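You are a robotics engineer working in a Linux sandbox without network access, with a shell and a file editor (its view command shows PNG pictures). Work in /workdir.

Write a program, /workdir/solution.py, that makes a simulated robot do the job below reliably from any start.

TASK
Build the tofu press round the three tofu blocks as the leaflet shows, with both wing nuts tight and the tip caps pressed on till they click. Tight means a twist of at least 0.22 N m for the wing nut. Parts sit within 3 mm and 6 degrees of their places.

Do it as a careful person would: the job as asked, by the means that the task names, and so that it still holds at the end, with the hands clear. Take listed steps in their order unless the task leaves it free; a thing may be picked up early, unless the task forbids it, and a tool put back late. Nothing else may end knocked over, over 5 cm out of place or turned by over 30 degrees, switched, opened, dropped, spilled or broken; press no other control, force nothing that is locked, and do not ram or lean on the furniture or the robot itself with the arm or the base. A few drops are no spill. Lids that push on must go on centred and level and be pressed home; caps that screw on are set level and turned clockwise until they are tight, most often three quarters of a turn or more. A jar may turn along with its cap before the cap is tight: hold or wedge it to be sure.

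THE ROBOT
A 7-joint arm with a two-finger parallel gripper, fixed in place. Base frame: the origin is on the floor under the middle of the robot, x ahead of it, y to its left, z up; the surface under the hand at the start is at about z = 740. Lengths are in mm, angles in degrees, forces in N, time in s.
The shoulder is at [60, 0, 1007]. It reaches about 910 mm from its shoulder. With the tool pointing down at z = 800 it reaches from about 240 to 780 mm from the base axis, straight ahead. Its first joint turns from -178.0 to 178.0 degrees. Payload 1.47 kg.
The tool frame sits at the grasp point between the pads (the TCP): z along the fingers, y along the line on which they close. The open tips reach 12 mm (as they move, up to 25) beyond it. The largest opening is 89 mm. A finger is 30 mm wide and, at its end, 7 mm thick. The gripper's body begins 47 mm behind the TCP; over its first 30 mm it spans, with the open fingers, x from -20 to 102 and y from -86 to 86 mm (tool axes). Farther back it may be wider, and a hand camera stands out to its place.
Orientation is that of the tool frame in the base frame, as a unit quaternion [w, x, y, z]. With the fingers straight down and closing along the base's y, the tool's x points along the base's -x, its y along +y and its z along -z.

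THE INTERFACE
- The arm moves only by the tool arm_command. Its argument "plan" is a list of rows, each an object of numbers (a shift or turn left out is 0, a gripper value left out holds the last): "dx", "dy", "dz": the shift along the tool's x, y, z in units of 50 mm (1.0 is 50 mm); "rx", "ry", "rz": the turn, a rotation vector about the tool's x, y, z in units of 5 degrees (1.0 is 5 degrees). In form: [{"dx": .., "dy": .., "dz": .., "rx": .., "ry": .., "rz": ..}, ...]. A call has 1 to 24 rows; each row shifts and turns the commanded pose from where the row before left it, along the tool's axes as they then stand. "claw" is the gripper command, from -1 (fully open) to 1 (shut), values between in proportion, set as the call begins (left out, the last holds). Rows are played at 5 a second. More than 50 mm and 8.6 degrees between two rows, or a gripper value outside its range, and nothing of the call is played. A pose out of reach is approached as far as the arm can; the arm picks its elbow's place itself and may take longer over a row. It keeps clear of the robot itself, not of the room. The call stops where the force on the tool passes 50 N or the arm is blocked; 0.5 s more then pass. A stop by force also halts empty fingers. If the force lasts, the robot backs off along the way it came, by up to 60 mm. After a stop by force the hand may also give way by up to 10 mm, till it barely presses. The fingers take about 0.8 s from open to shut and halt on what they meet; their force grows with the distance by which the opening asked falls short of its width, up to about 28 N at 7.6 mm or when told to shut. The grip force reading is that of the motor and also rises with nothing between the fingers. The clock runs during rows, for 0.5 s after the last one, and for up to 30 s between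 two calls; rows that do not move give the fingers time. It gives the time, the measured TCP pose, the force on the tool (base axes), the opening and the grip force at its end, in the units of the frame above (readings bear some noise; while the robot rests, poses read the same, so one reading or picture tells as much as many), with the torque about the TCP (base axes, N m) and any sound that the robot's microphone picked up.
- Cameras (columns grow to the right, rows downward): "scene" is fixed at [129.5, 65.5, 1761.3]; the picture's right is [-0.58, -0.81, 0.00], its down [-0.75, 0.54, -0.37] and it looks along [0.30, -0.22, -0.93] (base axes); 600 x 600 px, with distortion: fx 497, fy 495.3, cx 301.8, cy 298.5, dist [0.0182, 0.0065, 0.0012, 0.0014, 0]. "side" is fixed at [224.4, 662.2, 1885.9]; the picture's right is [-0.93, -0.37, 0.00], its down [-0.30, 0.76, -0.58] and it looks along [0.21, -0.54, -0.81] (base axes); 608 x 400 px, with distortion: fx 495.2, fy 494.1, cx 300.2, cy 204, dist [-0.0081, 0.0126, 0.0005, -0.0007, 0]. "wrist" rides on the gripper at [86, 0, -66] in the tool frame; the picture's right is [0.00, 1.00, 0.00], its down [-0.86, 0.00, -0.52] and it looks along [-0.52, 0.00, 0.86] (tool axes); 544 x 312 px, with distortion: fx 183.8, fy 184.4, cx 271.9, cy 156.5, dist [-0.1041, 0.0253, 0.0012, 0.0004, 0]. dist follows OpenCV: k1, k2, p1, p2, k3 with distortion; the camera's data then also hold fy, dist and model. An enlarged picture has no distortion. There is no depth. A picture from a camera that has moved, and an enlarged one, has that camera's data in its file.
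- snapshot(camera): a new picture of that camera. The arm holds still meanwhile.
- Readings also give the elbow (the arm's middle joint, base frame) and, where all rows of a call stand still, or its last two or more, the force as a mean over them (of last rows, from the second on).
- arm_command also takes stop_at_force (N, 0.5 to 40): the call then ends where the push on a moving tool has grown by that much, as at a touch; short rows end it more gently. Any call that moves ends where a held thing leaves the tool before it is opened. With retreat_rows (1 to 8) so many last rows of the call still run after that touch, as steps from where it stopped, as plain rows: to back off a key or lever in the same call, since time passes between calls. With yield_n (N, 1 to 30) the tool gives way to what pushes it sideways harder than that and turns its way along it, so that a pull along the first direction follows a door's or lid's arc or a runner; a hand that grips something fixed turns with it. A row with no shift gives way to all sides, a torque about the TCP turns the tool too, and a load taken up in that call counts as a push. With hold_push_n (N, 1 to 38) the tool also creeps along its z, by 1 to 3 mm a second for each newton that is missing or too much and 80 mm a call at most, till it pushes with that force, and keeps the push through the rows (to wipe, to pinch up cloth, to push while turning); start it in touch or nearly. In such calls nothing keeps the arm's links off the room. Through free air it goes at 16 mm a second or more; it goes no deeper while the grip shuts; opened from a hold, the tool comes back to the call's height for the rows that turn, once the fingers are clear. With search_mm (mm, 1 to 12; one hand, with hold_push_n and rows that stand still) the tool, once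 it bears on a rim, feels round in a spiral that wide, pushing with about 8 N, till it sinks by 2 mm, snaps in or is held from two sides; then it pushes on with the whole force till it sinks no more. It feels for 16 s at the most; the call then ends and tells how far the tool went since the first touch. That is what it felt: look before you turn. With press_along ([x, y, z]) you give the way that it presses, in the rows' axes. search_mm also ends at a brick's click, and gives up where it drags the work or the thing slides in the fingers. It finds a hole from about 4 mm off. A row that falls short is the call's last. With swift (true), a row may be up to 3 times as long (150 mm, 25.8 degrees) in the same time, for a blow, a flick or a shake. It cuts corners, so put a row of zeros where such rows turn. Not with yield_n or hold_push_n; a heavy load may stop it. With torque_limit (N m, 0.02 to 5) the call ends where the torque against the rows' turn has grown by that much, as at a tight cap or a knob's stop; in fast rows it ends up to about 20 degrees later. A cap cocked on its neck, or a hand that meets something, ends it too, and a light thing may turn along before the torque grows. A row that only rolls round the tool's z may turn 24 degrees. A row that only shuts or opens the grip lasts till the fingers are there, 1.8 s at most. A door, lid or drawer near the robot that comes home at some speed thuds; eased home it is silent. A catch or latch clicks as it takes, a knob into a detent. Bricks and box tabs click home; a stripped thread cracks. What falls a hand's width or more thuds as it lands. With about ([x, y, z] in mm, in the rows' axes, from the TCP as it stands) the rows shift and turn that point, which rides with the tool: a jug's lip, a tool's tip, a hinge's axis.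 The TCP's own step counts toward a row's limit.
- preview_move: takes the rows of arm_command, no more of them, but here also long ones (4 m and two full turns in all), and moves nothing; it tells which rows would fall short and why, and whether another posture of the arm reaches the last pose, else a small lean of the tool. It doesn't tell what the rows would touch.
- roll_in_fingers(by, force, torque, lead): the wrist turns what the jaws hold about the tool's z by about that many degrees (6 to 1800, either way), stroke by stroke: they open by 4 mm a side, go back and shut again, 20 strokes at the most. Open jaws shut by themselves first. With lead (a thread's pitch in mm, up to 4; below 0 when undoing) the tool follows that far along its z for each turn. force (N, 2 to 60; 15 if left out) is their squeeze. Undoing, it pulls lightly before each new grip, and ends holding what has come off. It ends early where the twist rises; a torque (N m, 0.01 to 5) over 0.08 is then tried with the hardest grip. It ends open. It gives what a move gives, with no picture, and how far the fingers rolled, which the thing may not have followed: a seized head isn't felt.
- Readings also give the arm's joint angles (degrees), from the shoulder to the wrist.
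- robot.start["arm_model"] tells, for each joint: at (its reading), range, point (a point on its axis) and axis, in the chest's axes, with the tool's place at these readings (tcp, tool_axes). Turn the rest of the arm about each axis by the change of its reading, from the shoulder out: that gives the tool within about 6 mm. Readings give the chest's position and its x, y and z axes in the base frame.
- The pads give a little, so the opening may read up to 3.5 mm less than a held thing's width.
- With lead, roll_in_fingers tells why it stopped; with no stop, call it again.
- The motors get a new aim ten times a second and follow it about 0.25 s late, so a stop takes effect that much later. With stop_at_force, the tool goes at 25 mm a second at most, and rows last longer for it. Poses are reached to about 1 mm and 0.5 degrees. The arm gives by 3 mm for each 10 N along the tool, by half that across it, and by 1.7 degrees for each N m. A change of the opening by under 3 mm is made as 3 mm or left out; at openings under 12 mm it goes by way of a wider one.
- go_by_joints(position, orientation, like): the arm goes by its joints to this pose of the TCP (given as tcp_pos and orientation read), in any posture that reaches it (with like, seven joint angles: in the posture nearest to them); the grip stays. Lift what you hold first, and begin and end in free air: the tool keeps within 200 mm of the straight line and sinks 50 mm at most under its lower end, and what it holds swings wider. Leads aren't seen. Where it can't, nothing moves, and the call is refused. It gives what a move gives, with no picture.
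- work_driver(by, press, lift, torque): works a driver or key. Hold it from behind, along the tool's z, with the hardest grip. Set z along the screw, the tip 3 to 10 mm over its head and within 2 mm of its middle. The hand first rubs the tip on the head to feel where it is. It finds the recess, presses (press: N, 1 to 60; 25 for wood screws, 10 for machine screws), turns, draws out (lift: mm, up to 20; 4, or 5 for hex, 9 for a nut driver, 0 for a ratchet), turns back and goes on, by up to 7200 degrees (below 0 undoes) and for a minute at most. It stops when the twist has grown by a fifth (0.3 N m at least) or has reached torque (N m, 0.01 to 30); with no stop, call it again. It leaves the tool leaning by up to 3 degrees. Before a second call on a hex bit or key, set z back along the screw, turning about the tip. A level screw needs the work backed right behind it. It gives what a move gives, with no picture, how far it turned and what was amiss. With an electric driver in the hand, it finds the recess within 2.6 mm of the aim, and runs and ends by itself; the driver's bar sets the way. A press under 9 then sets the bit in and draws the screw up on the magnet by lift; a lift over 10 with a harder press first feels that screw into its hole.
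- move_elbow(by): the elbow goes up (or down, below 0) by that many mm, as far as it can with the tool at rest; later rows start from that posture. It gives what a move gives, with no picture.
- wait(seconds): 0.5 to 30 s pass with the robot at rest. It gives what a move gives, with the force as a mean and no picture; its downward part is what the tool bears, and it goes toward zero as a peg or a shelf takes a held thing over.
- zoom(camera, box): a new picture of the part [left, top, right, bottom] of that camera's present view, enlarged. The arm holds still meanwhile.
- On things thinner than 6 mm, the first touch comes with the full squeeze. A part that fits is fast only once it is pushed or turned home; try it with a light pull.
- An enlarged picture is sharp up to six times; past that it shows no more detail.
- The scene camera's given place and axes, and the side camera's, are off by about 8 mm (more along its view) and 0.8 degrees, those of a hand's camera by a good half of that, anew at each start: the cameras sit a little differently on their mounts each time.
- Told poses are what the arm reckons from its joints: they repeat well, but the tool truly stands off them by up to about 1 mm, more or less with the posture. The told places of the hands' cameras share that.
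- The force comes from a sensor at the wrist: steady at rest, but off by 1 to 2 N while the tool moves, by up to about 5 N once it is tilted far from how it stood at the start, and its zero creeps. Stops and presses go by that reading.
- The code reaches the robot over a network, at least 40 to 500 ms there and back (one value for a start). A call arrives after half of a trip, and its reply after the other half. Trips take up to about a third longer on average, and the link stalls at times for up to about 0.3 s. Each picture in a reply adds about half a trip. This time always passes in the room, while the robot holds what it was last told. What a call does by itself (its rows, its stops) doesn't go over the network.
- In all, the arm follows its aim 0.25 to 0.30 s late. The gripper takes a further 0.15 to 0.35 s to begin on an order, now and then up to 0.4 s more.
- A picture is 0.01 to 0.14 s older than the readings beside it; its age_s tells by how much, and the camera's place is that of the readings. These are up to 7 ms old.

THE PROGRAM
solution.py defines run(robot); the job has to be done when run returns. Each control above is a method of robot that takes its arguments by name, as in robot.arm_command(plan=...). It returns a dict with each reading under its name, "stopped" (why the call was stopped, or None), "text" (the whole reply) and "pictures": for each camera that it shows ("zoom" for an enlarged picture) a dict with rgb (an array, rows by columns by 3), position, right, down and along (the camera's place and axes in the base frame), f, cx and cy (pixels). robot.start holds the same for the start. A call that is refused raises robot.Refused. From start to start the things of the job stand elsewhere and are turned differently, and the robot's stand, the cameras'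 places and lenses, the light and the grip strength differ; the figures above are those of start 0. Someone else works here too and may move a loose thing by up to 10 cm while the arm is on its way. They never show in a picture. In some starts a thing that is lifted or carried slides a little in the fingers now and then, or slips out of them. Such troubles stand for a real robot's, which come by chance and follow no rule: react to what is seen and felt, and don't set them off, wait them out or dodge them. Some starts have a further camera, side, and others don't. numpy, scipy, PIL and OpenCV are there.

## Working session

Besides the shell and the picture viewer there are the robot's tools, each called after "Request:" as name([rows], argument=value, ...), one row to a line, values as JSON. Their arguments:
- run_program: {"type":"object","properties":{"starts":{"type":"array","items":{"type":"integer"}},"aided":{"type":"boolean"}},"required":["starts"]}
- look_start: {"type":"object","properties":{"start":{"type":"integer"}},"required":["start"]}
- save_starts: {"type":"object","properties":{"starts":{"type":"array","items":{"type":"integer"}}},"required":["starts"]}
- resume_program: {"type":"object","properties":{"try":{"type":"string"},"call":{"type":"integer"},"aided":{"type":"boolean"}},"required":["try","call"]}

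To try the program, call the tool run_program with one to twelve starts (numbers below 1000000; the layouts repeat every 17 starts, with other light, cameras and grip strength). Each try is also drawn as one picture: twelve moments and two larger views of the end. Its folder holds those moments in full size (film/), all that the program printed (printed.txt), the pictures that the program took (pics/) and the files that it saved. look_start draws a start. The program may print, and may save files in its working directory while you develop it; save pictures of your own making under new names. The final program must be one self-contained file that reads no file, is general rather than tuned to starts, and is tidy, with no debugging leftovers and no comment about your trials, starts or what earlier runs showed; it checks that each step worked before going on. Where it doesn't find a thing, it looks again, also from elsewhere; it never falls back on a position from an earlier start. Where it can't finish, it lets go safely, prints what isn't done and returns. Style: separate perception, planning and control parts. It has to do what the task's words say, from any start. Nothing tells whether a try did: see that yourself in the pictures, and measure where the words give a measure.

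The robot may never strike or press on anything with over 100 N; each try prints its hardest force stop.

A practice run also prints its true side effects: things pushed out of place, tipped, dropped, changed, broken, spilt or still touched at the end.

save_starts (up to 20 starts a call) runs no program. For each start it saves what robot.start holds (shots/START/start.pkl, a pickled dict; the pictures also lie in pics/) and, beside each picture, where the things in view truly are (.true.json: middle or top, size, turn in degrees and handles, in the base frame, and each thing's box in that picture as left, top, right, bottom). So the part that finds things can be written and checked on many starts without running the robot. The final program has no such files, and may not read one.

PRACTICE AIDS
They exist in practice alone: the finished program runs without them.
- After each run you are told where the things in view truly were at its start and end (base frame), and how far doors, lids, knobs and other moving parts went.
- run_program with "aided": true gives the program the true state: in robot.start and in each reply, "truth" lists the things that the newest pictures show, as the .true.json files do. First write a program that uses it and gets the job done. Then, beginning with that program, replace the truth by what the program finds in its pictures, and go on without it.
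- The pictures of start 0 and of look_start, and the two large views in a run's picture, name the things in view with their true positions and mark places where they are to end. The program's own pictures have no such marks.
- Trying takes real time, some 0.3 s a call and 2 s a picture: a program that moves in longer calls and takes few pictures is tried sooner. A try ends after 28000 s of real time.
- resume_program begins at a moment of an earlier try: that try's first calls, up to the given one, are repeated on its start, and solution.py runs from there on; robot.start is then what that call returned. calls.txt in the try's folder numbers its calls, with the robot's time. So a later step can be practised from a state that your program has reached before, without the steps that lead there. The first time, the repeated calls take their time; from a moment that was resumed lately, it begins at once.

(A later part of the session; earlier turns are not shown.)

```bash
cd /workdir && sed -n 536,980p solution.py
```

```text
# ======================================================================================
# Perception: pictures, and fitting a shape to their edges
# ======================================================================================


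class View:
    """A pinhole picture from the wrist camera, with the pose of the tool that took it."""

    def __init__(self, rgb, focal, centre, tool, mount, opening, tint=np.zeros(3)):
        self.rgb, self.focal, self.centre = rgb, float(focal), np.asarray(centre, float)
        self.tool, self.mount, self.opening, self.tint = tool, mount, opening, tint
        self.screens = [(gripper_shape(opening, whole=False), tool)]
        self.tone = cv2.GaussianBlur(np.sqrt(rgb.astype(np.float32) + 6.0) * 16.0, (0, 0), 0.8)
        self.cache = {}

    @property
    def camera(self):
        return self.tool @ self.mount

    def project(self, points):
        """Pixels and depths of points in the base frame."""
        camera = self.camera
        local = (np.asarray(points, float) - camera[:3, 3]) @ camera[:3, :3]
        depth = np.maximum(local[..., 2], 1.0)
        return self.focal * local[..., :2] / depth[..., None] + self.centre, depth

    def rays(self, pixels):
        flat = (np.asarray(pixels, float) - self.centre) / self.focal
        return unit(np.concatenate([flat, np.ones(flat.shape[:-1] + (1,))], -1)) @ self.camera[:3, :3].T

    def on_level(self, pixels, height):
        """Where the rays of these pixels meet a level plane."""
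        eye, rays = self.camera[:3, 3], self.rays(pixels)
        return eye + rays * ((height - eye[2]) / np.minimum(rays[..., 2:], -1e-3))

    def contains(self, pixels, margin=2):
        rows, columns = self.rgb.shape[:2]
        return ((pixels >= margin) & (pixels < [columns - 1 - margin, rows - 1 - margin])).all(-1)

    def colours(self, pixels):
        """Redness, yellowness and brightness (as logarithms) at pixels, measured from those of the mats."""
        red, green, blue = np.moveaxis(2 * np.log(sample(self.tone, pixels) / 16), -1, 0)
        return np.stack([red - green, green - blue, green], -1) - self.tint

    def shows(self, points):
        """Which points lie in the picture and behind none of the known screens."""
        shown = self.contains(self.project(points)[0])
        for shape, frame in self.screens:
            back = inverse(frame)
            shown[shown] = ~shape.hides(apply(back, self.camera[:3, 3]), apply(back, points[shown]))
        return shown


def sample(image, pixels):
    """An image's values at pixels of any array shape."""
    flat = pixels.reshape(-1, 2).astype(np.float32)
    padded = np.zeros((len(flat) // 1024 + 1, 1024, 2), np.float32)
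    padded.reshape(-1, 2)[:len(flat)] = flat
    values = cv2.remap(image, padded, None, cv2.INTER_LINEAR, borderMode=cv2.BORDER_REPLICATE)
    return values.reshape((-1,) + image.shape[2:])[:len(flat)].reshape(pixels.shape[:-1] + image.shape[2:])


class EdgeMatch:
    """The visible edge samples of a placed shape in one view, each with the picture's edge near it."""

    HALF_CONTRAST = 4.0

    def __init__(self, shape, frame, view, reach):
        camera = view.camera
        local, tangent, out, weight, outline = shape.seen_from(apply(inverse(frame), camera[:3, 3]))
        shown = view.shows(apply(frame, local))
        self.share = weight[shown].sum() / max(weight.sum(), 1e-6)
        self.points, self.weight, self.outline = apply(frame, local[shown]), weight[shown], outline[shown]
        self.pixels, depth = view.project(self.points)
        self.scale = depth / view.focal
        along = unit(view.project(self.points + 0.1 * tangent[shown] @ frame[:3, :3].T)[0] - self.pixels)
        outward = view.project(self.points + 0.1 * out[shown] @ frame[:3, :3].T)[0] - self.pixels
        self.normals = along[:, ::-1] * [1, -1]
        self.normals *= np.where((self.normals * outward).sum(1) < 0, -1, 1)[:, None]
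        slant = -(self.normals * (self.pixels - view.centre)).sum(1) / view.focal
        self.slopes = np.column_stack([self.normals, slant]) @ camera[:3, :3].T
        self.offsets = self.support = np.zeros(len(self.points))
        if len(self.points):
            self._search(view, along, max(reach / np.median(self.scale), 1.5))

    def _search(self, view, along, reach):
        """Finds for each sample the clearest edge within reach (pixels) across it."""
        steps = np.arange(-int(reach * 1.5) - 3, int(reach * 1.5) + 4)
        line = self.pixels[:, None] + steps[:, None] * self.normals[:, None]
        profile = sum(sample(view.tone, line + shift * along[:, None]) for shift in (-1.5, 0, 1.5)) / 3
        slope = np.linalg.norm(profile[:, 2:] - profile[:, :-2], axis=2) / (2 * np.sqrt(3))
        before, here, after = slope[:, :-2], slope[:, 1:-1], slope[:, 2:]
        place = steps[2:-2] + np.clip((after - before) / (2 * (2 * here - before - after) + 1e-6), -0.5, 0.5)
        clear = np.maximum(here - 0.8, 0)
        merit = (here >= before) * (here > after) * np.exp(-0.5 * (place / reach) ** 2)
        best = np.argmax(merit * clear / (clear + 3 * self.HALF_CONTRAST), 1)
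        pick = np.arange(len(best)), best
        self.offsets = place[pick] * self.scale
        self.support = (merit * clear / (clear + self.HALF_CONTRAST))[pick]

    def trust(self, spread):
        """Robust weights of the samples, given how far (mm) they may still be off."""
        spread = np.maximum(spread, 0.7 * self.scale)
        return self.weight * self.support / (1 + (self.offsets / spread) ** 2) / spread ** 2

    def jacobian(self, pivot):
        """How the samples move across their edges as the shape shifts and turns about a pivot."""
        return np.hstack([self.slopes, np.cross(self.points - pivot, self.slopes)])


def stiffness(shift, tilt, rotation=None):
    """The weight matrix of a prior: standard deviations in mm and degrees along a frame's axes."""
    spread = np.concatenate([np.broadcast_to(shift, 3), np.radians(np.broadcast_to(tilt, 3))])
    axes = np.kron(np.eye(2), np.eye(3) if rotation is None else rotation)
    return axes @ np.diag(1 / spread ** 2) @ axes.T


@dataclass
class Fit:
    """A pose with how well the pictures' edges and its looks bear it out (0 to 1)."""

    frame: np.ndarray
    edges: float
    matches: list = field(default_factory=list, repr=False)
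    looks: float = 1.0

    @property
    def score(self):
        return self.edges * self.looks


def fit_shape(shape, frame, views, reaches=(3, 2, 1.2, 0.8, 0.5, 0.4), prior=None, play=0.08):
    """Moves a shape till its edges lie on those of the views.

    The prior is a pose and its stiffness. Each view may shift a little (play), as the arm's own
    idea of its pose is not exact.
    """
    anchor, hold = prior or (frame, stiffness(10, 15))
    count = len(views)
    shifts = np.zeros((count, 3))
    for reach in reaches:
        matches = [EdgeMatch(shape, shifted(frame, s), view, reach) for s, view in zip(shifts, views)]
        jacobians = [match.jacobian(frame[:3, 3]) for match in matches]
        for spread in (reach, reach / 2, reach / 3):
            matrix = np.diag(np.r_[np.zeros(6), np.full(3 * count, (play if count > 1 else 1e-3) ** -2)])
            matrix[:6, :6] = hold
            pull = matrix @ np.concatenate([offset(frame, anchor), -shifts.ravel()])
            for i, (match, jacobian) in enumerate(zip(matches, jacobians)):
                columns = np.r_[0:6, 6 + 3 * i:9 + 3 * i]
                rows = np.hstack([jacobian, match.slopes])
                weighted = rows.T * match.trust(spread)
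                matrix[np.ix_(columns, columns)] += weighted @ rows
                pull[columns] += weighted @ match.offsets
            step = np.linalg.solve(matrix, pull)
            frame, shifts = nudged(frame, step), shifts + step[6:].reshape(-1, 3)
            for match, jacobian, shift in zip(matches, jacobians, step[6:].reshape(-1, 3)):
                match.offsets = match.offsets - jacobian @ step[:6] - match.slopes @ shift
    matches = [EdgeMatch(shape, shifted(frame, s), view, 0.4 + shape.slack) for s, view in zip(shifts, views)]
    weight = sum(match.weight.sum() for match in matches)
    return Fit(frame, float(sum(match.weight @ match.support for match in matches) / (weight + 3)), matches)


# ======================================================================================
# Perception: finding things
# ======================================================================================

FAIR, GOOD, SURE = 0.23, 0.36, 0.48

# Ranges of redness, yellowness and brightness, and how much a colour stands out from what lies round it.
COLOURS = {
    "mat": ((-0.08, -0.08, -0.55), (0.06, 0.06, 0.7), 0.6),
    "paper": ((0.07, 0.07, -0.8), (0.27, 0.27, 1.2), 0.2),
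    "slate": ((-0.02, -0.1, -1.6), (0.16, 0.14, -0.5), 0.3),
    "steel": ((0.08, 0.03, -0.8), (0.22, 0.22, 1.2), 0.4),
    "white": ((0.09, 0.08, -0.15), (0.22, 0.22, 1.2), 0.6),
    "cream": ((0.13, 0.2, -1.1), (0.33, 0.44, 0.9), 0.6),
    "wood": ((0.32, 0.38, -1.7), (0.75, 1.0, 0.7), 0.1),
    "dark wood": ((0.27, 0.08, -2.3), (0.85, 0.65, -0.5), 0.2),
    "brass": ((0.15, 0.8, -2.0), (0.8, 3.5, 1.2), 0.5),
    "black": ((-0.1, -0.15, -4.0), (0.24, 0.18, -0.85), 0.6),
}


def likeness(view, pixels, colour):
    """How much the picture has a colour at these pixels, from 0 to 1."""
    low, high, _ = COLOURS[colour]
    values = view.colours(pixels)
    beyond = np.maximum(np.maximum(low - values, values - high), 0) / (0.05 + 0.1 * np.abs(values) + [0, 0, 0.15])
    return np.exp(-(beyond ** 2).sum(-1))


def mat_tint(views, points):
    """The colour of the pale blue mats, which is the reference for all others."""
    values = np.vstack([view.colours(view.project(points[view.shows(points)])[0]) + view.tint for view in views])
    values = values[values[:, 2] > np.median(values[:, 2])]
    warmth = values[:, 0] + values[:, 1]
    return np.median(values[warmth < np.percentile(warmth, 2) + 0.12], 0)


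def edge_maps(view, pixels):
    """How clear an edge is in each of 8 directions, shrunk so that so many pixels become two."""
    shrink = 2.0 ** (-max(0, round(2 * np.log2(pixels / 2))) / 2)
    if shrink not in view.cache:
        tone = view.tone
        if shrink < 1:
            tone = cv2.resize(cv2.GaussianBlur(tone, (0, 0), 0.6 / shrink), None, fx=shrink, fy=shrink)
        across, down = (cv2.Sobel(tone, -1, *order) / 8 for order in ((1, 0), (0, 1)))
        xx, xy, yy = (np.einsum("ijk,ijk->ij", a, b) / 3 for a, b in ((across, across), (across, down), (down, down)))
        angles = (np.pi * np.arange(8) / 8).astype(np.float32)
        slopes = [np.sqrt(np.abs(c * c * xx + 2 * c * s * xy + s * s * yy)) for c, s in zip(np.cos(angles), np.sin(angles))]
        clear = (np.maximum(slopes[i] - slopes[i - 4] - 0.8, 0) for i in range(8))
        maps = view.cache[shrink] = np.array([np.uint8(255 * c / (c + EdgeMatch.HALF_CONTRAST)) for c in clear])
        maps[:, [0, -1]] = maps[:, :, [0, -1]] = 0
    return view.cache[shrink], shrink


def edge_scores(shape, views, positions, rotation, step):
    """How well the edges of a shape, turned so, are borne out at each of some nearby positions."""
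    middle = pose(positions.mean(0), rotation)
    total = np.zeros(len(positions))
    for view in views:
        camera = view.camera
        points, tangents, _, weights, _ = shape.seen_from(apply(inverse(middle), camera[:3, 3]))
        pick = np.searchsorted(np.cumsum(weights), weights.sum() * (np.arange(90) + 0.5) / 90)
        points, tangents = points[pick] @ rotation.T, tangents[pick] @ rotation.T
        pixels, depth = view.project(middle[:3, 3] + points)
        along = view.project(middle[:3, 3] + points + 0.1 * tangents)[0] - pixels
        directions = np.round(np.arctan2(-along[:, 0], along[:, 1]) * 8 / np.pi).astype(int) % 8
        maps, shrink = edge_maps(view, step * view.focal / depth.mean())
        lens = np.array([[view.focal, 0, view.centre[0] + 0.5], [0, view.focal, view.centre[1] + 0.5], [0, 0, 1 / shrink]])
        lens = lens @ camera[:3, :3].T
        u, v, w = np.float32(lens @ (positions - camera[:3, 3]).T)[:, :, None] + np.float32(lens @ points.T)[:, None]
        rows, columns = maps.shape[1:]
        index = np.clip(v / w, 0, rows - 1).astype(int) * columns + np.clip(u / w, 0, columns - 1).astype(int)
        total += maps.ravel()[index + directions * rows * columns].mean(1)
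    return total / (255 * len(views))


def resting_rotations(kind, up, grain):
    """The rotations that have a direction of the part upward, in steps that suit its size."""
    level = abs(up[2]) == 1
    period = 180 if level or (kind.reversible and max(up) == 1) else 360
    count = 1 if level and kind.round else int(np.ceil(np.radians(period) * kind.radius / grain / 1.3))
    return [turn(Z, period * i / count) @ turn_between(up, Z) for i in range(count)]


def all_ups(kind):
    """Directions in a part that are spread over all sides, without those that are alike."""
    ups = list(kind.rests)
    for tilt, bearing in grid(range(0, 181, 5), range(0, 180, 180 if kind.round else 5)):
        up = leaning(bearing, tilt)
        if (kind.ups(up) @ np.transpose(ups)).max() < np.cos(np.radians(12)):
            ups.append(up)
    return ups


def has_colour(kind, views, positions, rotation):
    """At which positions the views agree that something has the part's colour."""
    core = 0.8 * (kind.shape.corners @ rotation[:2].T).max(0).min()
    ring = np.array([core * turn(Z, a)[:, 0] for a in range(0, 360, 45)] + [0 * Z])
    shown = np.array([view.shows(positions) for view in views])
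    agreeing = np.zeros(len(positions))
    for view, seen in zip(views, shown):
        agreeing[seen] += likeness(view, view.project(positions[seen, None] + ring)[0], kind.colour).mean(1) > 0.25
    return (agreeing >= min(2, len(views))) & (agreeing >= 0.6 * shown.sum(0))


def judged(kind, frame, views, reaches, prior=None, play=0.1):
    """The fit of a part that starts at a pose, with its colour and the gaps in its outline taken into account."""
    fit = fit_shape(kind.shape, frame, views, reaches, prior, play)
    colours, closed = [], []
    for view, match in zip(views, fit.matches):
        step = (match.normals * np.maximum(1.6 / match.scale, 2.2)[:, None])[match.outline]
        inside, outside = (likeness(view, match.pixels[match.outline] + side * step, kind.colour) for side in (-1, 1))
        colours += list((0.25 + 0.75 * inside) * (1 - COLOURS[kind.colour][2] * outside))
        closed += list(np.minimum(match.support[match.outline] / 0.2, 1))
    shown = min(1.0, np.mean(sorted(match.share for match in fit.matches)[-2:]) / 0.7)
    fit.frame, fit.looks = kind.righted(fit.frame), float(shown * np.sqrt(np.mean(colours or 0)) * np.mean(closed or 0))
    return fit


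def guesses(kind, views, spots, ups, grain):
    """Rough poses of a part that rests on one of the spots, the likeliest first."""
    found, coloured = [], {}
    for up in ups:
        rotations = resting_rotations(kind, up, grain)
        height = kind.below(rotations[0])
        if round(height / 3) not in coloured:
            coloured[round(height / 3)] = spots[has_colour(kind, views, spots + height * Z, rotations[0])]
        positions = coloured[round(height / 3)] + height * Z
        cells = np.unique(np.floor(positions[:, :2] / 130), axis=0, return_inverse=True)[1].ravel()
        for near in (positions[cells == cell] for cell in np.unique(cells)):
            seeing = sorted(views, key=lambda view: -round(view.shows(near).mean(), 1))
            seeing = seeing[:2] + [view for view in seeing[2:4] if view.shows(near).mean() > 0.8]
            for rotation in rotations:
                scores = edge_scores(kind.shape, seeing, near, rotation, grain)
                for _ in range(3):
                    best = scores.argmax()
                    found.append((scores[best], pose(near[best], rotation)))
                    scores[np.linalg.norm(near - near[best], axis=1) < 3 * grain] = 0
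    return [frame for score, frame in sorted(found, key=lambda item: -item[0]) if score > 0.1]


def merit(kind, fit, floor):
    """A fit's score, or 0 if the part would reach below the floor."""
    return fit.score * (fit.frame[2, 3] - kind.below(fit.frame) > floor)


def cap_right_way_round(frame, views):
    """A cap's pose with its ends told apart: the closed end is evenly bright and the bore is not."""
    facing = [unit(view.camera[:3, 3] - frame[:3, 3]) @ frame[:3, 2] for view in views]
    best = int(np.argmax([abs(f) * view.shows(frame[None, :3, 3])[0] for f, view in zip(facing, views)]))
    disc = np.array([[turn(Z, a) @ [r, 0, 8 * np.sign(facing[best])] for r in (2.5, 3, 3.5)] for a in range(0, 360, 15)])
    sectors = views[best].colours(views[best].project(apply(frame, disc))[0])[..., 2].reshape(8, -1).mean(1)
    return frame if (np.ptp(sectors) < 0.22) == (facing[best] > 0) else frame @ pose(rotation=turn(Y, 180))


def polished(kind, frame, views, floor, play=0.1):
    """The best fit near a pose. Tilted starts get it out of false matches; lying flat is favoured."""
    value = functools.partial(merit, kind, floor=floor - 3 - 10 * play)
    best = judged(kind, frame, views, (2.5, 1.5, 1, 0.6), play=play)
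    turns = [turn(axis, angle) for axis in (X, Y) for angle in (-15, 15)]
    for _ in range(3 if kind.places else 0):
        other = max((judged(kind, best.frame @ pose(rotation=rotation), views, (3, 2, 1.5, 1, 0.6), play=play)
                     for rotation in turns), key=value)
        if value(other) < value(best) + 0.005:
            break
        best = other
    frame = cap_right_way_round(best.frame, views) if kind is CAP else best.frame
    best = judged(kind, frame, views, (0.8, 0.5, 0.3), play=play)
    level = kind.levelled(best.frame)
    flat = judged(kind, level, views, (2.5, 1.5, 1, 0.6, 0.4, 0.3), (level, stiffness(10, (0.03, 0.03, 15))), play)
    best = flat if value(flat) > 0.94 * value(best) else best
    best.looks *= value(best) > 0
    return best


def find(kind, views, spots, count=1, known=(), play=0.15, least=GOOD, ups=None, grain=None):
    """Good fits of up to so many parts that rest on the spots, apart from the known things."""
    ups, grain = ups or kind.rests + kind.leans, grain or kind.grain
    frames, fits, floor = guesses(kind, views, spots, ups, grain)[:900], [], spots[:, 2].min()

    def is_free(frame):
        things = list(known) + [(kind.shape, fit.frame) for fit in fits]
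        return not any(overlap(kind.shape, frame, shape, place) for shape, place in things)

    for _ in range(count + 7):
        frames = list(itertools.dropwhile(lambda frame: not is_free(frame), frames))
        if not frames or sum(fit.score > SURE for fit in fits) >= count:
            break
        group, rest = [], []
        for frame in frames:
            if np.linalg.norm(frame[:3, 3] - frames[0][:3, 3]) > 5 * grain:
                rest.append(frame)
            elif len(group) < 8 and all(kind.mismatch(frame, other) > 1.4 * grain for other in group):
                group.append(frame)
        frames, reaches = rest, grain * np.array([0.8, 0.6, 0.4, 0.25])
        rough = max((judged(kind, frame, views, reaches, (frame, stiffness(grain + 5 * play, 15)), play)
                     for frame in group), key=lambda fit: merit(kind, fit, floor - 4 - 10 * play))
        fit = polished(kind, rough.frame, views, floor, play) if rough.score > least / 3 else rough
        if fit.score > least and is_free(fit.frame):
            fits.append(fit)
    return sorted(fits, key=lambda fit: -fit.score)[:count]


def overlap(shape, frame, other, place):
    """Whether two things would stand in one another."""
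    between = inverse(place) @ frame
    return any(b.touches(apply(into, np.vstack([a.skin, a.cores])), -3.0)
               for a, b, into in ((shape, other, between), (other, shape, inverse(between))))


def calibrate(views, frame):
    """Finds the base and the camera's true mount together, from views of the base from all sides."""
    steps = grid(np.arange(-20, 21, 2), np.arange(-20, 21, 2), np.arange(-36, 37, 4))
    singles = []
    for view in views:
        positions = frame[:3, 3] + steps @ turn_between(Z, view.camera[:3, 3] - frame[:3, 3]).T
        rotations = [turn(Z, angle) @ frame[:3, :3] for angle in np.arange(-3, 3.1, 1)]
        scores = np.array([edge_scores(BASE.shape, [view], positions, rotation, 2.2) for rotation in rotations])
        i, j = np.unravel_index(scores.argmax(), scores.shape)
        start = pose(positions[j], rotations[i])
        singles.append(fit_shape(BASE.shape, start, [view], (2, 1.5, 1, 0.6), (start, stiffness(10, 2))).frame)
    mount = views[0].mount
    looks = [inverse(view.camera) @ single for view, single in zip(views, singles)]
    for reach in (None, None, None, 1.0, 0.7, 0.5, 0.4, 0.4):
        matrix, pull = np.diag([0, 0, 0, 1e8, 1e8, 0, 0, 0, 0, 0, 0, 0]) + 1e-3 * np.eye(12), np.zeros(12)
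        pull[3:5] = 1e8 * np.cross(frame[:3, 2], Z)[:2]
        for view, look in zip(views, looks):
            match = EdgeMatch(BASE.shape, frame, view, reach or 1)
            offsets, trust = match.offsets, match.trust(reach / 2) if reach else match.weight
            if reach is None:
                seen = view.project(apply(view.camera @ look @ inverse(frame), match.points))[0]
                offsets = ((seen - match.pixels) * match.normals).sum(1) * match.scale
            rows = np.hstack([match.jacobian(frame[:3, 3]),
                              -match.jacobian(view.camera[:3, 3]) @ np.kron(np.eye(2), view.tool[:3, :3])])
            matrix += (rows.T * trust) @ rows
            pull += (rows.T * trust) @ offsets
        step = np.linalg.solve(matrix, pull)
        frame, mount = nudged(frame, step), nudged(mount, step[6:])
        for view in views:
            view.mount = mount
    return fit_shape(BASE.shape, frame, views, ()), mount


def fit_on_table(shape, start, views):
    return fit_shape(shape, start, views, (2.5, 1.5, 1, 0.6, 0.4), (start, stiffness((1, 1, 0.5), (0.002, 0.002, 0.3))))


def follow(shape, frame, views, reach, angles):
    """The best fit of a shape that may have been shifted on the table by up to a reach, and turned by one of some angles."""
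    positions, starts = frame[:3, 3] + grid(spaced(-reach, reach, 2.5), spaced(-reach, reach, 2.5), [0]), []
    for rotation in (turn(Z, angle) @ frame[:3, :3] for angle in angles):
        scores = edge_scores(shape, views, positions, rotation, 2.5)
        starts += [(scores[i], pose(positions[i], rotation)) for i in np.argsort(-scores)[:8]]
    starts.sort(key=lambda start: -start[0])
    return max((fit_on_table(shape, start, views) for _, start in starts[:12]), key=lambda fit: fit.edges)


def fit_in_hand(kind, load, view, proof):
    """The pose of a held part in the tool frame: as expected, unless another pose fits better by so much."""
    tool, shape = view.tool, kind.shape
    if kind is TOFU:
        shape = tofu_shape(np.where(np.abs(load[1, :3]) > 0.9, view.opening + 0.5, TOFU_SIZE))

    def fit_from(start, reaches, shift, tilt):
        return fit_shape(shape, tool @ start, [view], reaches, (tool @ start, stiffness(shift, tilt, tool[:3, :3])))

    def slid_from(x, z, pitch, cock=0):
        pivot = pose((0, 0, tip_depth(view.opening) - 5))
        start = pivot @ pose((x, 0, z), turn(X, cock) @ turn(Y, pitch)) @ inverse(pivot) @ load
        spreads = (2, (3, 5, 3)) if cock else ((2, 0.3, 2), (0.1, 5, 0.1 + 2 * kind.on_post))
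        return fit_from(start, (3, 2.5, 2, 1.5, 1, 0.6, 0.4), *spreads)

    kept = fit_from(load, (1.2, 0.8, 0.5, 0.4), (0.1, 0.3, 0.01), (0.03, 0.1, 0.05 + 2 * kind.on_post))
    slid = max((slid_from(0, z, 0) for z in (0, 4)), key=lambda fit: fit.edges)
    if max(kept.edges, slid.edges) < SURE:
        starts = [*grid((-6, 0, 6), (0, 5, 10), (-20, -8, 0, 8, 20))]
        if view.opening < 15:
            starts += [*grid([0], (0, 4), (-8, 0, 8), (-8, 8))]
        slid = max((slid_from(*start) for start in starts), key=lambda fit: fit.edges)
    best = slid if slid.edges > kept.edges + proof else kept
    return Fit(inverse(tool) @ best.frame, best.edges)
```

```bash
cd /workdir && cat src/e_plan.py src/f_grasp.py | head -c 29000
```

```text
from d_detect import *  # BUILD-DROP

# ======================================================================================
# Planning: the arm's reach, the room that the hand needs, viewpoints and ways
# ======================================================================================


class Kinematics:
    """The arm's geometry. Postures keep the elbow straight above the arm's line."""

    FREE = [0, 1, 3, 4, 5, 6]
    SWING, ELBOW_BEND, LEAST_WRIST_BEND = (-140.0, 140.0), (37.0, 172.0), 10.0

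    def __init__(self, start):
        model = start["arm_model"]
        chest = pose(start["chest position"], np.transpose(start["chest axes"]))
        self.at = np.array(model["at"], float)
        self.low, self.high = (np.array(model["range"], float) + [6, -6]).T
        self.low[0], self.high[0] = self.SWING
        self.low[3], self.high[3] = self.ELBOW_BEND
        self.points = apply(chest, model["point"])
        self.axes = unit(np.array(model["axis"]) @ chest[:3, :3].T)
        self.tool = chest @ pose(model["tcp"], Rotation.from_matrix(np.transpose(model["tool_axes"])).as_matrix())
        self.shoulder = self.points[0]
        self.twists = np.zeros((7, 4, 4))
        for twist, point, axis in zip(self.twists, self.points, self.axes):
            twist[:3, :3] = np.cross(np.eye(3), axis)
            twist[:3, 3] = np.cross(point, axis)
        wrist = apply(inverse(self.tool), self.points[5])
        self.wrist_aside, self.wrist_behind = np.linalg.norm(wrist[:2]), -wrist[2]
        self.spans = [np.linalg.norm(self.forward(bend * np.eye(7)[3])[1][5] - self.shoulder) for bend in self.ELBOW_BEND]

    def forward(self, joints):
        """The tool's pose, and each joint's point and axis."""
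        angles = np.radians(joints - self.at)[:, None, None]
        steps = np.eye(4) + np.sin(angles) * self.twists + (1 - np.cos(angles)) * (self.twists @ self.twists)
        links = np.array(list(itertools.accumulate(steps, np.matmul)))
        return (links[-1] @ self.tool, np.einsum("nij,nj->ni", links[:, :3, :3], self.points) + links[:, :3, 3],
                np.einsum("nij,nj->ni", links[:, :3, :3], self.axes))

    def outward(self, point):
        """The level direction from the shoulder to a point."""
        return unit((point - self.shoulder) * [1, 1, 0])

    def to_wrist(self, tools):
        return tools[..., :3, 3] - self.wrist_behind * tools[..., :3, 2] - self.shoulder

    def may_reach(self, tools):
        """A quick test for one pose or many: whether the wrist is neither too near nor too far."""
        wrist = self.to_wrist(tools)
        aside = np.linalg.norm(np.cross(wrist, tools[..., :3, 2]), axis=-1)
        straight = np.hypot((wrist * tools[..., :3, 2]).sum(-1), aside - self.wrist_aside)
        return (straight < self.spans[0]) & (straight > self.spans[1]) & (np.linalg.norm(wrist[..., :2], axis=-1) > 190)

    def solve(self, goal):
        """The joint angles for a pose of the tool, or None if it is out of easy reach.

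        Only straight ahead may the upper arm lean far back; to the sides the elbow would near the camera's mast.
        """
        if not self.may_reach(goal):
            return None
        bearing = heading(self.to_wrist(goal))
        upright = turn_between(goal[:3, 2], -Z) @ goal[:3, 0]
        joints = np.array([bearing, 0, 0, 110, 0, 70, wrap(bearing - heading(upright))], float)
        for _ in range(30):
            tool, points, axes = self.forward(joints)
            error = np.concatenate([goal[:3, 3] - tool[:3, 3],
                                    200 * cv2.Rodrigues(goal[:3, :3] @ tool[:3, :3].T)[0].ravel()])
            if np.linalg.norm(error) < 0.3:
                joints = wrap(joints)
                farthest_back = np.interp(abs(joints[0]), (20, 45), (-55, -34))
                easy = joints[1] > farthest_back and abs(joints[4]) < 110 and abs(joints[5]) > self.LEAST_WRIST_BEND
                return joints if easy and (joints > self.low).all() and (joints < self.high).all() else None
            jacobian = np.hstack([np.cross(axes, tool[:3, 3] - points), 200 * axes])[self.FREE]
            step = np.degrees(np.linalg.solve(jacobian @ jacobian.T + 30 * np.eye(6), jacobian @ error))
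            joints[self.FREE] += step * min(1.0, 25 / np.abs(step).max())
        return None

    def balls(self, joints):
        """Centres of the balls that cover the wrist, and of those that cover the forearm."""
        tool, points, _ = self.forward(joints)
        return (tool[:3, 3] - np.outer((185, 225, 265), tool[:3, 2]),
                points[5] + np.outer((0, 0.2, 0.4, 0.7), points[3] - points[5]))


@dataclass(eq=False)
class Part:
    """One part: where it was last seen, its place in the press once it is built in, and how often the fingers missed it."""

    kind: Kind
    frame: np.ndarray
    place: np.ndarray = None
    misses: int = 0


class World:
    """What is known to stand on the table."""

    def __init__(self, kinematics, table):
        self.kinematics, self.table = kinematics, table
        self.base = None
        self.mats, self.fixtures, self.parts = [], [], []
        self.grasps_tried = []
        self.column = Shape(40).rod(0, 0, 72, -400, 70), pose(kinematics.shoulder)

    def set_base(self, frame):
        """Takes a new pose of the base, with all that is built in, if it differs by more than a look can err."""
        distance, angle = gap(frame, self.base)
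        if distance > 1.5 or angle > 0.7:
            for part in self.parts:
                if part.place is not None:
                    part.frame = frame @ inverse(self.base) @ part.frame
            self.base = frame

    def things(self, without=None):
        """Shapes and poses of the base and the parts."""
        found = [(part.kind.shape, part.frame) for part in self.parts if part is not without]
        return found + ([(BASE.shape, self.base)] if self.base is not None else [])

    def press(self):
        """The shape of the base with all that has been built in."""
        shape = Shape(0).join(BASE.shape, np.eye(4))
        for part in self.parts:
            if part.place is not None:
                shape.join(part.kind.shape, inverse(self.base) @ part.frame)
        return shape

    def loose(self, kind):
        return [part for part in self.parts if part.kind is kind and part.place is None]

    def over_base(self, frame):
        return bool((np.abs(apply(inverse(self.base), frame[:3, 3])[:2]) < BASE.shape.bounds[1, :2]).all())

    def missing(self, kind):
        return len(kind.places) - sum(part.kind is kind for part in self.parts)

    def obstacles(self, without=None):
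        return self.things(without) + self.mats + self.fixtures + [self.column]

    def ground(self, points):
        """The height of the table or mat under points."""
        height = np.full(np.shape(points)[:-1], self.table)
        for shape, frame in self.mats:
            inside = (np.abs(apply(inverse(frame), points)[..., :2]) < shape.corners.max(0)[:2]).all(-1)
            height = np.where(inside, self.table + MAT_THICKNESS, height)
        return height

    def rested(self, kind, frame):
        """A measured pose, set exactly on the ground if it lies flat there."""
        drop = frame[2, 3] - kind.below(frame) - self.ground(frame[:3, 3])
        return shifted(frame, -drop * Z) if gap(kind.levelled(frame), frame)[1] < 0.5 and abs(drop) < 2.5 else frame

    def spots(self, centre, radius, step, heights=(0,)):
        """Points in a circle, at some heights above the table, where things may stand."""
        axis = np.arange(-radius, radius + 1, step)
        points = grid(axis, axis, heights)
        points = points[np.linalg.norm(points[:, :2], axis=1) <= radius] + [centre[0], centre[1], self.table]
        return points[np.linalg.norm((points - self.kinematics.shoulder)[:, :2], axis=1) > 160]

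    def perches(self, centre, radius, step, reach):
        """The spots on the table and the mats, and those higher up that have something within reach to lie on."""
        layers = [self.spots(centre, radius, step, (0, MAT_THICKNESS))]
        for height in np.arange(MAT_THICKNESS + step, SHOULDER + 20, step):
            points = self.spots(centre, radius, step, [height])
            away = np.min([shape.distance(apply(inverse(frame), points)) for shape, frame in self.things() + self.fixtures], 0)
            layers.append(points[(away > -step) & (away < max(step, reach / 2))])
        return np.vstack(layers)


class Relief:
    """A height map of all that stands on the table (but for one part), grown by a margin."""

    HALF_SIZE, WRIST_RADIUS, ARM_RADIUS, LEAFLET_ROOM = 1150, 47.0, 62.0, 12.0

    def __init__(self, world, margin, without=None):
        self.world, self.obstacles, self.cell = world, world.obstacles(without), max(1.0, margin / 3)
        axis = np.arange(-self.HALF_SIZE, self.HALF_SIZE, self.cell) + self.cell / 2
        self.heights = np.full((len(axis), len(axis)), world.table + margin, np.float32)
        for shape, frame in self.obstacles:
            corners, room = apply(frame, shape.corners), max(margin, self.LEAFLET_ROOM) if shape is LEAFLET.shape else margin
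            window = tuple(slice(*np.searchsorted(axis, [v.min() - 1.4 * room, v.max() + 1.4 * room])) for v in corners.T[:2])
            x, y = np.float32(axis[window[0], None]), np.float32(axis[window[1]])
            for normals, offsets in shape.solids:
                normals = normals @ frame[:3, :3].T
                top, bottom = np.inf, -np.inf
                for (a, b, c), d in zip((normals + 1e-5 * Z).tolist(), (offsets + room + normals @ frame[:3, 3]).tolist()):
                    height = (d - a * x) / c - b * y / c
                    top, bottom = (np.minimum(top, height), bottom) if c > 0 else (top, np.maximum(bottom, height))
                self.heights[window] = np.maximum(self.heights[window], np.where(top > bottom, top, 0))

    def clearance(self, frames, points):
        """How far points that are given in a frame (or in each of many frames) lie above the relief, at the least."""
        x, y, z = np.moveaxis(np.float32(frames[..., :3, :3] @ points.T + frames[..., :3, 3:]), -2, 0)
        i, j = (np.clip((v + self.HALF_SIZE) / self.cell, 0, len(self.heights) - 1).astype(int) for v in (x, y))
        return (z - self.heights[i, j]).min(-1)

    def clears(self, frames, points):
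        return self.clearance(frames, points) > 0

    def clears_arm(self, joints):
        groups = zip(self.world.kinematics.balls(joints), (self.WRIST_RADIUS, self.ARM_RADIUS))
        return not any(balls[:, 2].min() < self.world.table + radius + 10
                       or any(shape.touches(apply(inverse(frame), balls), radius) for shape, frame in self.obstacles)
                       for balls, radius in groups)

    def reaches(self, tool):
        """Whether the arm has a posture for a pose that keeps it clear."""
        joints = self.world.kinematics.solve(tool)
        return joints is not None and self.clears_arm(joints)


def pointing_down(yaw):
    """The tool's axes with the fingers straight down and the camera toward a heading."""
    return turn(Z, yaw) @ np.diag([1.0, -1.0, -1.0])


def plan_view(world, target, distance, wish, rolls=(0, 40, -40, 80, -80, 120, -120), unlike=(), subject=None):
    """A tool pose from which the camera sees a point, from about the wished direction, or None."""
    sight = CAMERA_MOUNT[:3, :3] @ unit([0, -0.3, 1])
    bearing = heading(world.kinematics.outward(target))
    others = [leaning(a, tilt) for tilt in (12, 24, 36, 48) for a in range(0, 360, 30)]
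    relief = Relief(world, 25)
    for direction in [wish] + sorted(others, key=lambda d: angle_between(d, wish)):
        eye = target + distance * direction
        if any(angle_between(direction, d) < 22 for d in unlike):
            continue
        if subject and any(shape.hides(apply(inverse(frame), eye), apply(inverse(frame), [target + 15 * direction]), 3)[0]
                           for shape, frame in world.things(subject) + world.fixtures):
            continue
        for roll in rolls:
            axes = pointing_down(bearing + roll)
            axes = turn_between(axes @ sight, -direction) @ axes
            tool = pose(eye - axes @ CAMERA_MOUNT[:3, 3], axes)
            if relief.clears(tool, gripper_shape(WIDEST).skin) and relief.reaches(tool):
                return tool
    return None


def postures_between(a, b, step):
    """The postures of a joint move, about so many mm of the hand's way apart."""
    return np.linspace(a, b, int(np.abs((b - a) * [9, 9, 9, 7, 4, 4, 3]).max() / step) + 3)[1:-1]


class WayPlanner:
    """Plans ways for the hand, and for a part that it holds (the load is its pose in the tool frame)."""

    def __init__(self, world, opening, part=None, load=None):
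        self.world, self.kinematics, self.part, self.hand = world, world.kinematics, part, gripper_shape(opening)
        self.tight, self.wide = Relief(world, 2, part), Relief(world, 20, part)
        self.body = np.vstack([self.hand.hull] + ([apply(load, part.kind.shape.hull)] if part else []))

    def _raised(self, tool, height, drawn_in):
        for inward in drawn_in + np.array([0, 25, 60, 120, -40]):
            lifted = shifted(tool, (height - tool[2, 3]) * Z - inward * self.kinematics.outward(tool[:3, 3]))
            posture = self.kinematics.solve(lifted)
            if posture is not None:
                return [(lifted, posture)]
        return []

    def _is_clear(self, posture, ends):
        """Whether a posture leaves room to spare; near the ends of the way and straight above them less will do."""
        tool = self.kinematics.forward(posture)[0]
        apart = np.array([np.abs(apply(tool - end, self.hand.corners)).max(0) for end in ends])
        away, aside = apart.max(1).min(), apart[:, :2].max(1).min()
        relief = self.wide if away > 70 and aside > 30 else self.tight
        return away <= 12 or (relief.clears(tool, self.body) and self.wide.clears_arm(posture))

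    def corners(self, joints, goal):
        """Poses and postures that lead by joint moves to a goal, or None."""
        ends, last = (self.kinematics.forward(joints)[0], goal), self.kinematics.solve(goal)
        heights = self.world.table + np.array([0, 130, 170, 210, 250, 300, 360, 430] if last is not None else [])
        for drawn_in, height in itertools.product((0, 50, 110), heights):
            way = [step for tool in ends if height > tool[2, 3] + 10 for step in self._raised(tool, height, drawn_in)]
            way.append((goal, last))
            postures = [joints] + [posture for _, posture in way]
            if all(self._is_clear(posture, ends) for a, b in zip(postures, postures[1:]) for posture in postures_between(a, b, 12)):
                return way
        return None

    def low_path(self, joints, way):
        """Poses in short steps along a way, lowered to just above all that stands on the table."""
        tools = [self.kinematics.forward(joints)[0]]
        for corner, posture in way:
            tools += [self.kinematics.forward(between)[0] for between in postures_between(joints, posture, 20)] + [corner]
            joints = posture
        tools = np.array(tools)
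        tops = [apply(part.frame, part.kind.shape.corners)[:, 2].max() for part in self.world.parts
                if part.place is None and part is not self.part]
        lowest = (tools[:, 2, :3] @ self.body.T).min(1) + tools[:, 2, 3]
        drops = np.minimum(self.wide.clearance(tools, self.body), lowest - max(tops, default=0) - 5)
        drops *= [0] + [drop > 0 and self.wide.reaches(shifted(tool, -drop * Z)) for tool, drop in zip(tools[1:-1], drops[1:])] + [0]
        along = np.cumsum([0] + [np.abs(apply(a - b, self.body)[:, :2]).max() for a, b in zip(tools, tools[1:])])
        heights = (tools[:, 2, 3] - drops - 3 * np.maximum(np.abs(along - along[:, None]) - 20, 0)).max(1)
        tools[:, 2, 3] = np.minimum(tools[:, 2, 3], heights)
        return [tool for tool, after in zip(tools[1:], tools[2:]) if max(gap(tool, after)) > 2] + [tools[-1]]
from e_plan import *  # BUILD-DROP

# ======================================================================================
# Planning: how to take a part so that it can be built in, or at least be put down better
# ======================================================================================

SPREADS, RELEASE, LIFT = (14.0, 7.0), 9.0, 25.0
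FORK, FORK_PLAY = 12.5, 15.0


@dataclass(eq=False)
class Grasp:
    """A part's pose in the tool frame, the width between the fingers, and how poor the hold is."""

    load: np.ndarray
    width: float
    cost: float = 0.0

    def standoff(self, kind):
        """How far the tool has to back off till the part is out from between the fingers."""
        points = apply(self.load, kind.shape.skin)
        return tip_depth(self.width) + 10 - points[np.abs(points[:, 0]) < PAD_HALF_WIDTH + 4, 2].min(initial=15)


@functools.lru_cache(maxsize=None)
def grasps_of(kind):
    """All grasps that put enough of the pads on a part."""
    found = []
    for rank, hold in enumerate(kind.holds):
        options, sides = [], (1, -1) if hold.axis is Z and not kind.reversible else (1,)
        for side, quarter, pitch in itertools.product(sides, range(4), (0, 5, 10, 15, 20, 30, 45, 60, 70, 75, 80, 85)):
            approach = turn(hold.axis, 90 * quarter + pitch) @ np.roll(hold.axis, 1)
            axes = np.column_stack([side * np.cross(hold.axis, approach), side * hold.axis, approach])
            face = hold.face @ axes
            for aside, depth in itertools.product({s * o for o in hold.offsets for s in (-1, 1)}, hold.depths):
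                strip = face[np.abs(face[:, 0] - aside) < PAD_HALF_WIDTH - 2]
                if len(strip):
                    tip = strip[:, 2].min() + depth
                    patch = strip[(strip[:, 2] < tip) & (strip[:, 2] > tip - PAD_LENGTH)]
                    options.append((patch, depth, pose((-aside, -face[0, 1], tip_depth(hold.width) - tip), axes.T)))
        most = max(len(option[0]) for option in options)
        for patch, depth, load in options:
            if len(patch) >= min(0.35 * most, 30) and not gripper_shape(hold.width + 4).touches(apply(load, kind.shape.skin), 1):
                cost = 2 * rank + 2 * (1 - len(patch) / most) + 8 / depth + abs(patch[:, 0].mean()) / 25
                found.append(Grasp(load, hold.width, cost + abs(patch[:, 0].mean() + load[0, 3]) / 8))
    return found


@functools.lru_cache(maxsize=None)
def stands_of(kind, rank):
    """For each way in which a part can lie in one of its rests: its rotation, its height and its foot's bounds."""
    stands = []
    for level in (turn_between(up, Z) for up in kind.ups(kind.rests[rank])):
        corners = kind.shape.corners @ level.T
        foot = corners[corners[:, 2] < corners[:, 2].min() + 1, :2]
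        stands.append((level, kind.below(level), np.maximum([-foot.min(0), foot.max(0)], 1)))
    return stands


@functools.lru_cache(maxsize=None)
def release_of(kind, grasp, rank):
    """The pose over a level face from which a held part settles most surely into one of its rests, and a cost.

    To keep the hand off the ground, the part may be let go tilted, short of tipping, or a little above it.
    """
    best, hand = (None, np.inf), apply(inverse(grasp.load), np.vstack([gripper_shape(grasp.width).corners, -185 * Z]))
    for level, height, foot in stands_of(kind, rank):
        closing, approach = grasp.load[1:3, :3] @ level.T
        axis = unit(np.cross(Z, approach)) if approach[2] > -0.999 else closing
        barrier = np.hypot(height, foot.min(0).max() if kind.on_post else foot.min()) - height
        for share in (0, 0.15, 0.3, -0.3, 0.5, -0.5, 0.7, 0.88) if approach[2] < 0.6 else ():
            toward = np.cross(axis, Z)[:2] * np.copysign(1, share)
            tipping = np.arctan2((np.where(toward > 0, foot[1], foot[0]) / (np.abs(toward) + 1e-6)).min(), height)
            rotation = turn(axis, share * np.degrees(tipping)) @ level
            under = -hand @ rotation[2]
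            middle = max(kind.below(rotation), under[:-1].max() + 1.5, under[-1] + Relief.WRIST_RADIUS + 12)
            risk, tilt = (middle - height) / barrier, angle_between(rotation @ grasp.load[2, :3], -Z)
            if risk < 2.5 and middle < kind.below(rotation) + 4 and tilt / 12 + risk + 4 * share ** 2 < best[1]:
                best = pose(middle * Z, rotation), tilt / 12 + risk + 4 * share ** 2
    return best


def alike(kind, frame, spins):
    """The poses that are as good as the given one."""
    return frame @ _turns_alike(kind, spins)


@functools.lru_cache(maxsize=None)
def _turns_alike(kind, spins):
    return np.array([twin @ pose(rotation=turn(Z, a)) for twin in kind.twins() for a in range(0, 180, 15 if spins else 180)])


class GraspPlanner:
    """Plans the handling of one part in the world as it stands."""

    def __init__(self, world, part, margin=1.0):
        self.world, self.part, self.kind = world, part, part.kind
        self.relief = Relief(world, margin, part)

    def _costs(self, tools, width):
        """For each tool pose, a cost for leaning and for a twisted wrist; infinite where it is clearly out."""
        tilt = np.degrees(np.arccos(np.clip(-tools[:, 2, 2], -1, 1)))
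        outward = self.world.kinematics.outward(tools[:, :3, 3])
        twist = np.arccos(np.clip((outward * unit(np.cross(Z, tools[:, :3, 1]))).sum(1), -1, 1))
        possible = (tilt < 92) & self.world.kinematics.may_reach(tools)
        possible[possible] = self.relief.clears(tools[possible], gripper_shape(width).corners)
        return np.where(possible, tilt / 15 + (twist / 2.2) ** 4 / 3, np.inf)

    def has_room(self, tool, width, opening):
        """Whether the hand can come to a pose along its fingers and work them there."""
        steps = ((0, width), (0, opening), (10, opening), (22, opening), (35, opening))
        return all(self.relief.clears(tool @ pose(-back * Z), gripper_shape(at).hull) for back, at in steps)

    def _reaches(self, tool, rise, standoff=35):
        return all(self.relief.reaches(at) for at in (shifted(tool, rise * Z), tool, tool @ pose(-standoff * Z)))

    def _put(self, grasp, frames, rise):
        """The best of some poses at which the held part can be set down, or None."""
        tools = np.reshape(frames, (-1, 4, 4)) @ inverse(grasp.load)
        roomy = (i for i in by_cost(self._costs(tools, grasp.width))
                 if self.has_room(tools[i], grasp.width, grasp.width + RELEASE))
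        return next((frames[i] for i in itertools.islice(roomy, 12) if self._reaches(tools[i], rise)), None)

    def insertion(self, grasp, place):
        """The pose at which the held part goes into its place in the press, or None."""
        kind, goal = self.kind, self.world.base @ place
        frames = (self._put(grasp, alike(kind, shifted(goal, height * Z), kind.on_post), kind.entry + 4 - height)
                  for height in kind.slides)
        return next((frame for frame in frames if frame is not None), None)

    def _spots(self):
        """A few roomy spots on the mats, in easy reach."""
        world, radius = self.world, self.kind.radius
        room = MAT.shape.bounds[1] - min(radius, 60) - 3
        spots = np.vstack([apply(frame, grid(spaced(-room[0], room[0], 15), spaced(-room[1], room[1], 15), [5]))
                           for _, frame in world.mats])
        clearance = np.min([shape.distance(apply(inverse(frame), spots + 5 * Z))
                            for shape, frame in world.things(self.part) + world.fixtures], 0)
        reach = np.linalg.norm((spots - world.kinematics.shoulder)[:, :2], axis=1)
        chosen = []
        for i in np.argsort(0.1 * np.abs(reach - 540) - np.minimum(clearance, 75)):
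            if clearance[i] > min(radius, 40) and all(np.linalg.norm(spots[i] - spots[j]) > 70 for j in chosen):
                chosen.append(i)
        return spots[([i for i in chosen if 300 < reach[i] < 700] or chosen)[:6]]

    def staging(self, grasp, rank):
        """A pose on a free spot from which the held part settles into one of its rests, or None."""
        frame = release_of(self.kind, grasp, rank)[0]
        if frame is None:
            return None
        return self._put(grasp, [pose(spot, turn(Z, yaw)) @ frame for spot in self._spots for yaw in range(0, 360, 30)], LIFT)

    def _approaches(self, skews):
        """The tool poses for all grasps, each also askew by pairs of angles; their grasps' indices and costs."""
        grasps, found = grasps_of(self.kind), []
        holds, widths = np.array([inverse(grasp.load) for grasp in grasps]), np.array([grasp.width for grasp in grasps])
        starts = alike(self.kind, self.kind.squared(self.part.frame), self.kind.round)
        for start, width, (tip, spin) in itertools.product(starts, np.unique(widths), skews):
            chosen = np.flatnonzero(widths == width)
            tools = start @ holds[chosen]
            pivots = tools[:, :3, 3] + 18 * tools[:, :3, 2]
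            tools[:, :3, :3] = turn(Z, spin) @ turn(np.cross(Z, tools[0, :3, 1]), tip) @ tools[:, :3, :3]
            tools[:, :3, 3] = pivots - 18 * tools[:, :3, 2]
            costs = self._costs(tools, width) + abs(tip) / 3 + abs(spin) / 6
            costs += [grasps[i].cost * (2.5 if tip else 1) for i in chosen]
            for tried in self.world.grasps_tried:
                closing, pointing = (tools[:, :3, 1:3] * tried[:3, 1:3]).sum(1).T
                apart = ((tools[:, :3, 3] - tried[:3, 3]) ** 2).sum(1) / 150 + (2 - pointing - np.abs(closing)) / 0.05
                costs += (1.5 + 0.4 * closing) * np.exp(-apart)
            found.append([values[np.isfinite(costs)] for values in (tools, chosen, costs)])
        return [np.concatenate(values) for values in zip(*found)]

    def _search(self, approaches, spread, rank, place):
        """The best approach whose grasp lets the part be set down in a rest or, with no rank given, be built in."""
        kind, grasps, (tools, chosen, costs) = self.kind, grasps_of(self.kind), approaches
        if rank is None:
            put, axes = functools.partial(self.insertion, place=place), np.array([grasp.load[:3, :3] for grasp in grasps])
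            tilt = np.degrees(np.arccos(np.clip(-axes[:, 2] @ kind.ups(Z).T, -1, 1))).min(1)
            costs = costs + np.where((tilt < 92) & (np.abs(axes[:, 1, 2]) < 0.3), tilt / 12, np.inf)[chosen]
        else:
            put = functools.partial(self.staging, rank=rank)
            costs = costs + np.array([release_of(kind, grasp, rank)[1] for grasp in grasps])[chosen]
        put, tries = functools.lru_cache(maxsize=None)(put), 0
        for i in by_cost(costs)[:4000]:
            tool, grasp = tools[i], grasps[chosen[i]]
            points = apply(inverse(tool) @ self.part.frame, kind.shape.skin)
            between = (np.abs(points[:, 0]) < PAD_HALF_WIDTH + 2) & (points[:, 2] < tip_depth(grasp.width) + 1)
            opening = min(WIDEST, 2 * np.abs(points[between, 1]).max(initial=grasp.width / 2) + spread)
            if self.has_room(tool, grasp.width, opening + 2) and put(grasp) is not None:
                if self._reaches(tool, LIFT, grasp.standoff(kind)):
                    return tool, grasp, opening
                tries += 1
                if tries > 1200:
                    break
        return None

    def pick(self, place):
        """A tool pose, grasp and opening with which the part can be built in, or else be set down more handily.

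        Where the fingers can't come square to it, they may tip or spin it a little as they close.
        """
        kind = self.kind
        ranks = [None, *range(kind.resting(self.part.frame) + 1)]
        angles = [side * angle for angle in (8, 14, 20, 25) for side in (-1, 1)]
        for skews in ([(0, 0)], [(angle, 0) for angle in angles] + [(0, angle) for angle in angles if kind.radius < 40]):
            approaches = self._approaches(skews)
            for rank, spread in itertools.product(ranks, SPREADS):
                plan = self._search(approaches, spread, rank, place)
                if plan:
                    return plan
        return None

    def _from_above(self, tips, opening, yaw, lean):
        """The tool pose with the finger tips at a point; leaning outward, the arm reaches farther."""
        axes = turn(np.cross(self.world.kinematics.outward(tips), Z), lean) @ pointing_down(yaw)
        return pose(tips, axes) @ pose(-tip_depth(opening) * Z)

    def wrench(self):
        """A tool pose with the fingers as a fork over the wings of a nut, and how far it can turn clockwise from there."""
        frame = self.part.frame
        tips = frame[:3, 3] + 5.2 * Z
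        bearing = heading(self.world.kinematics.outward(tips))
        for lean, last in itertools.product((0, 3, 6, 9), bearing 
```

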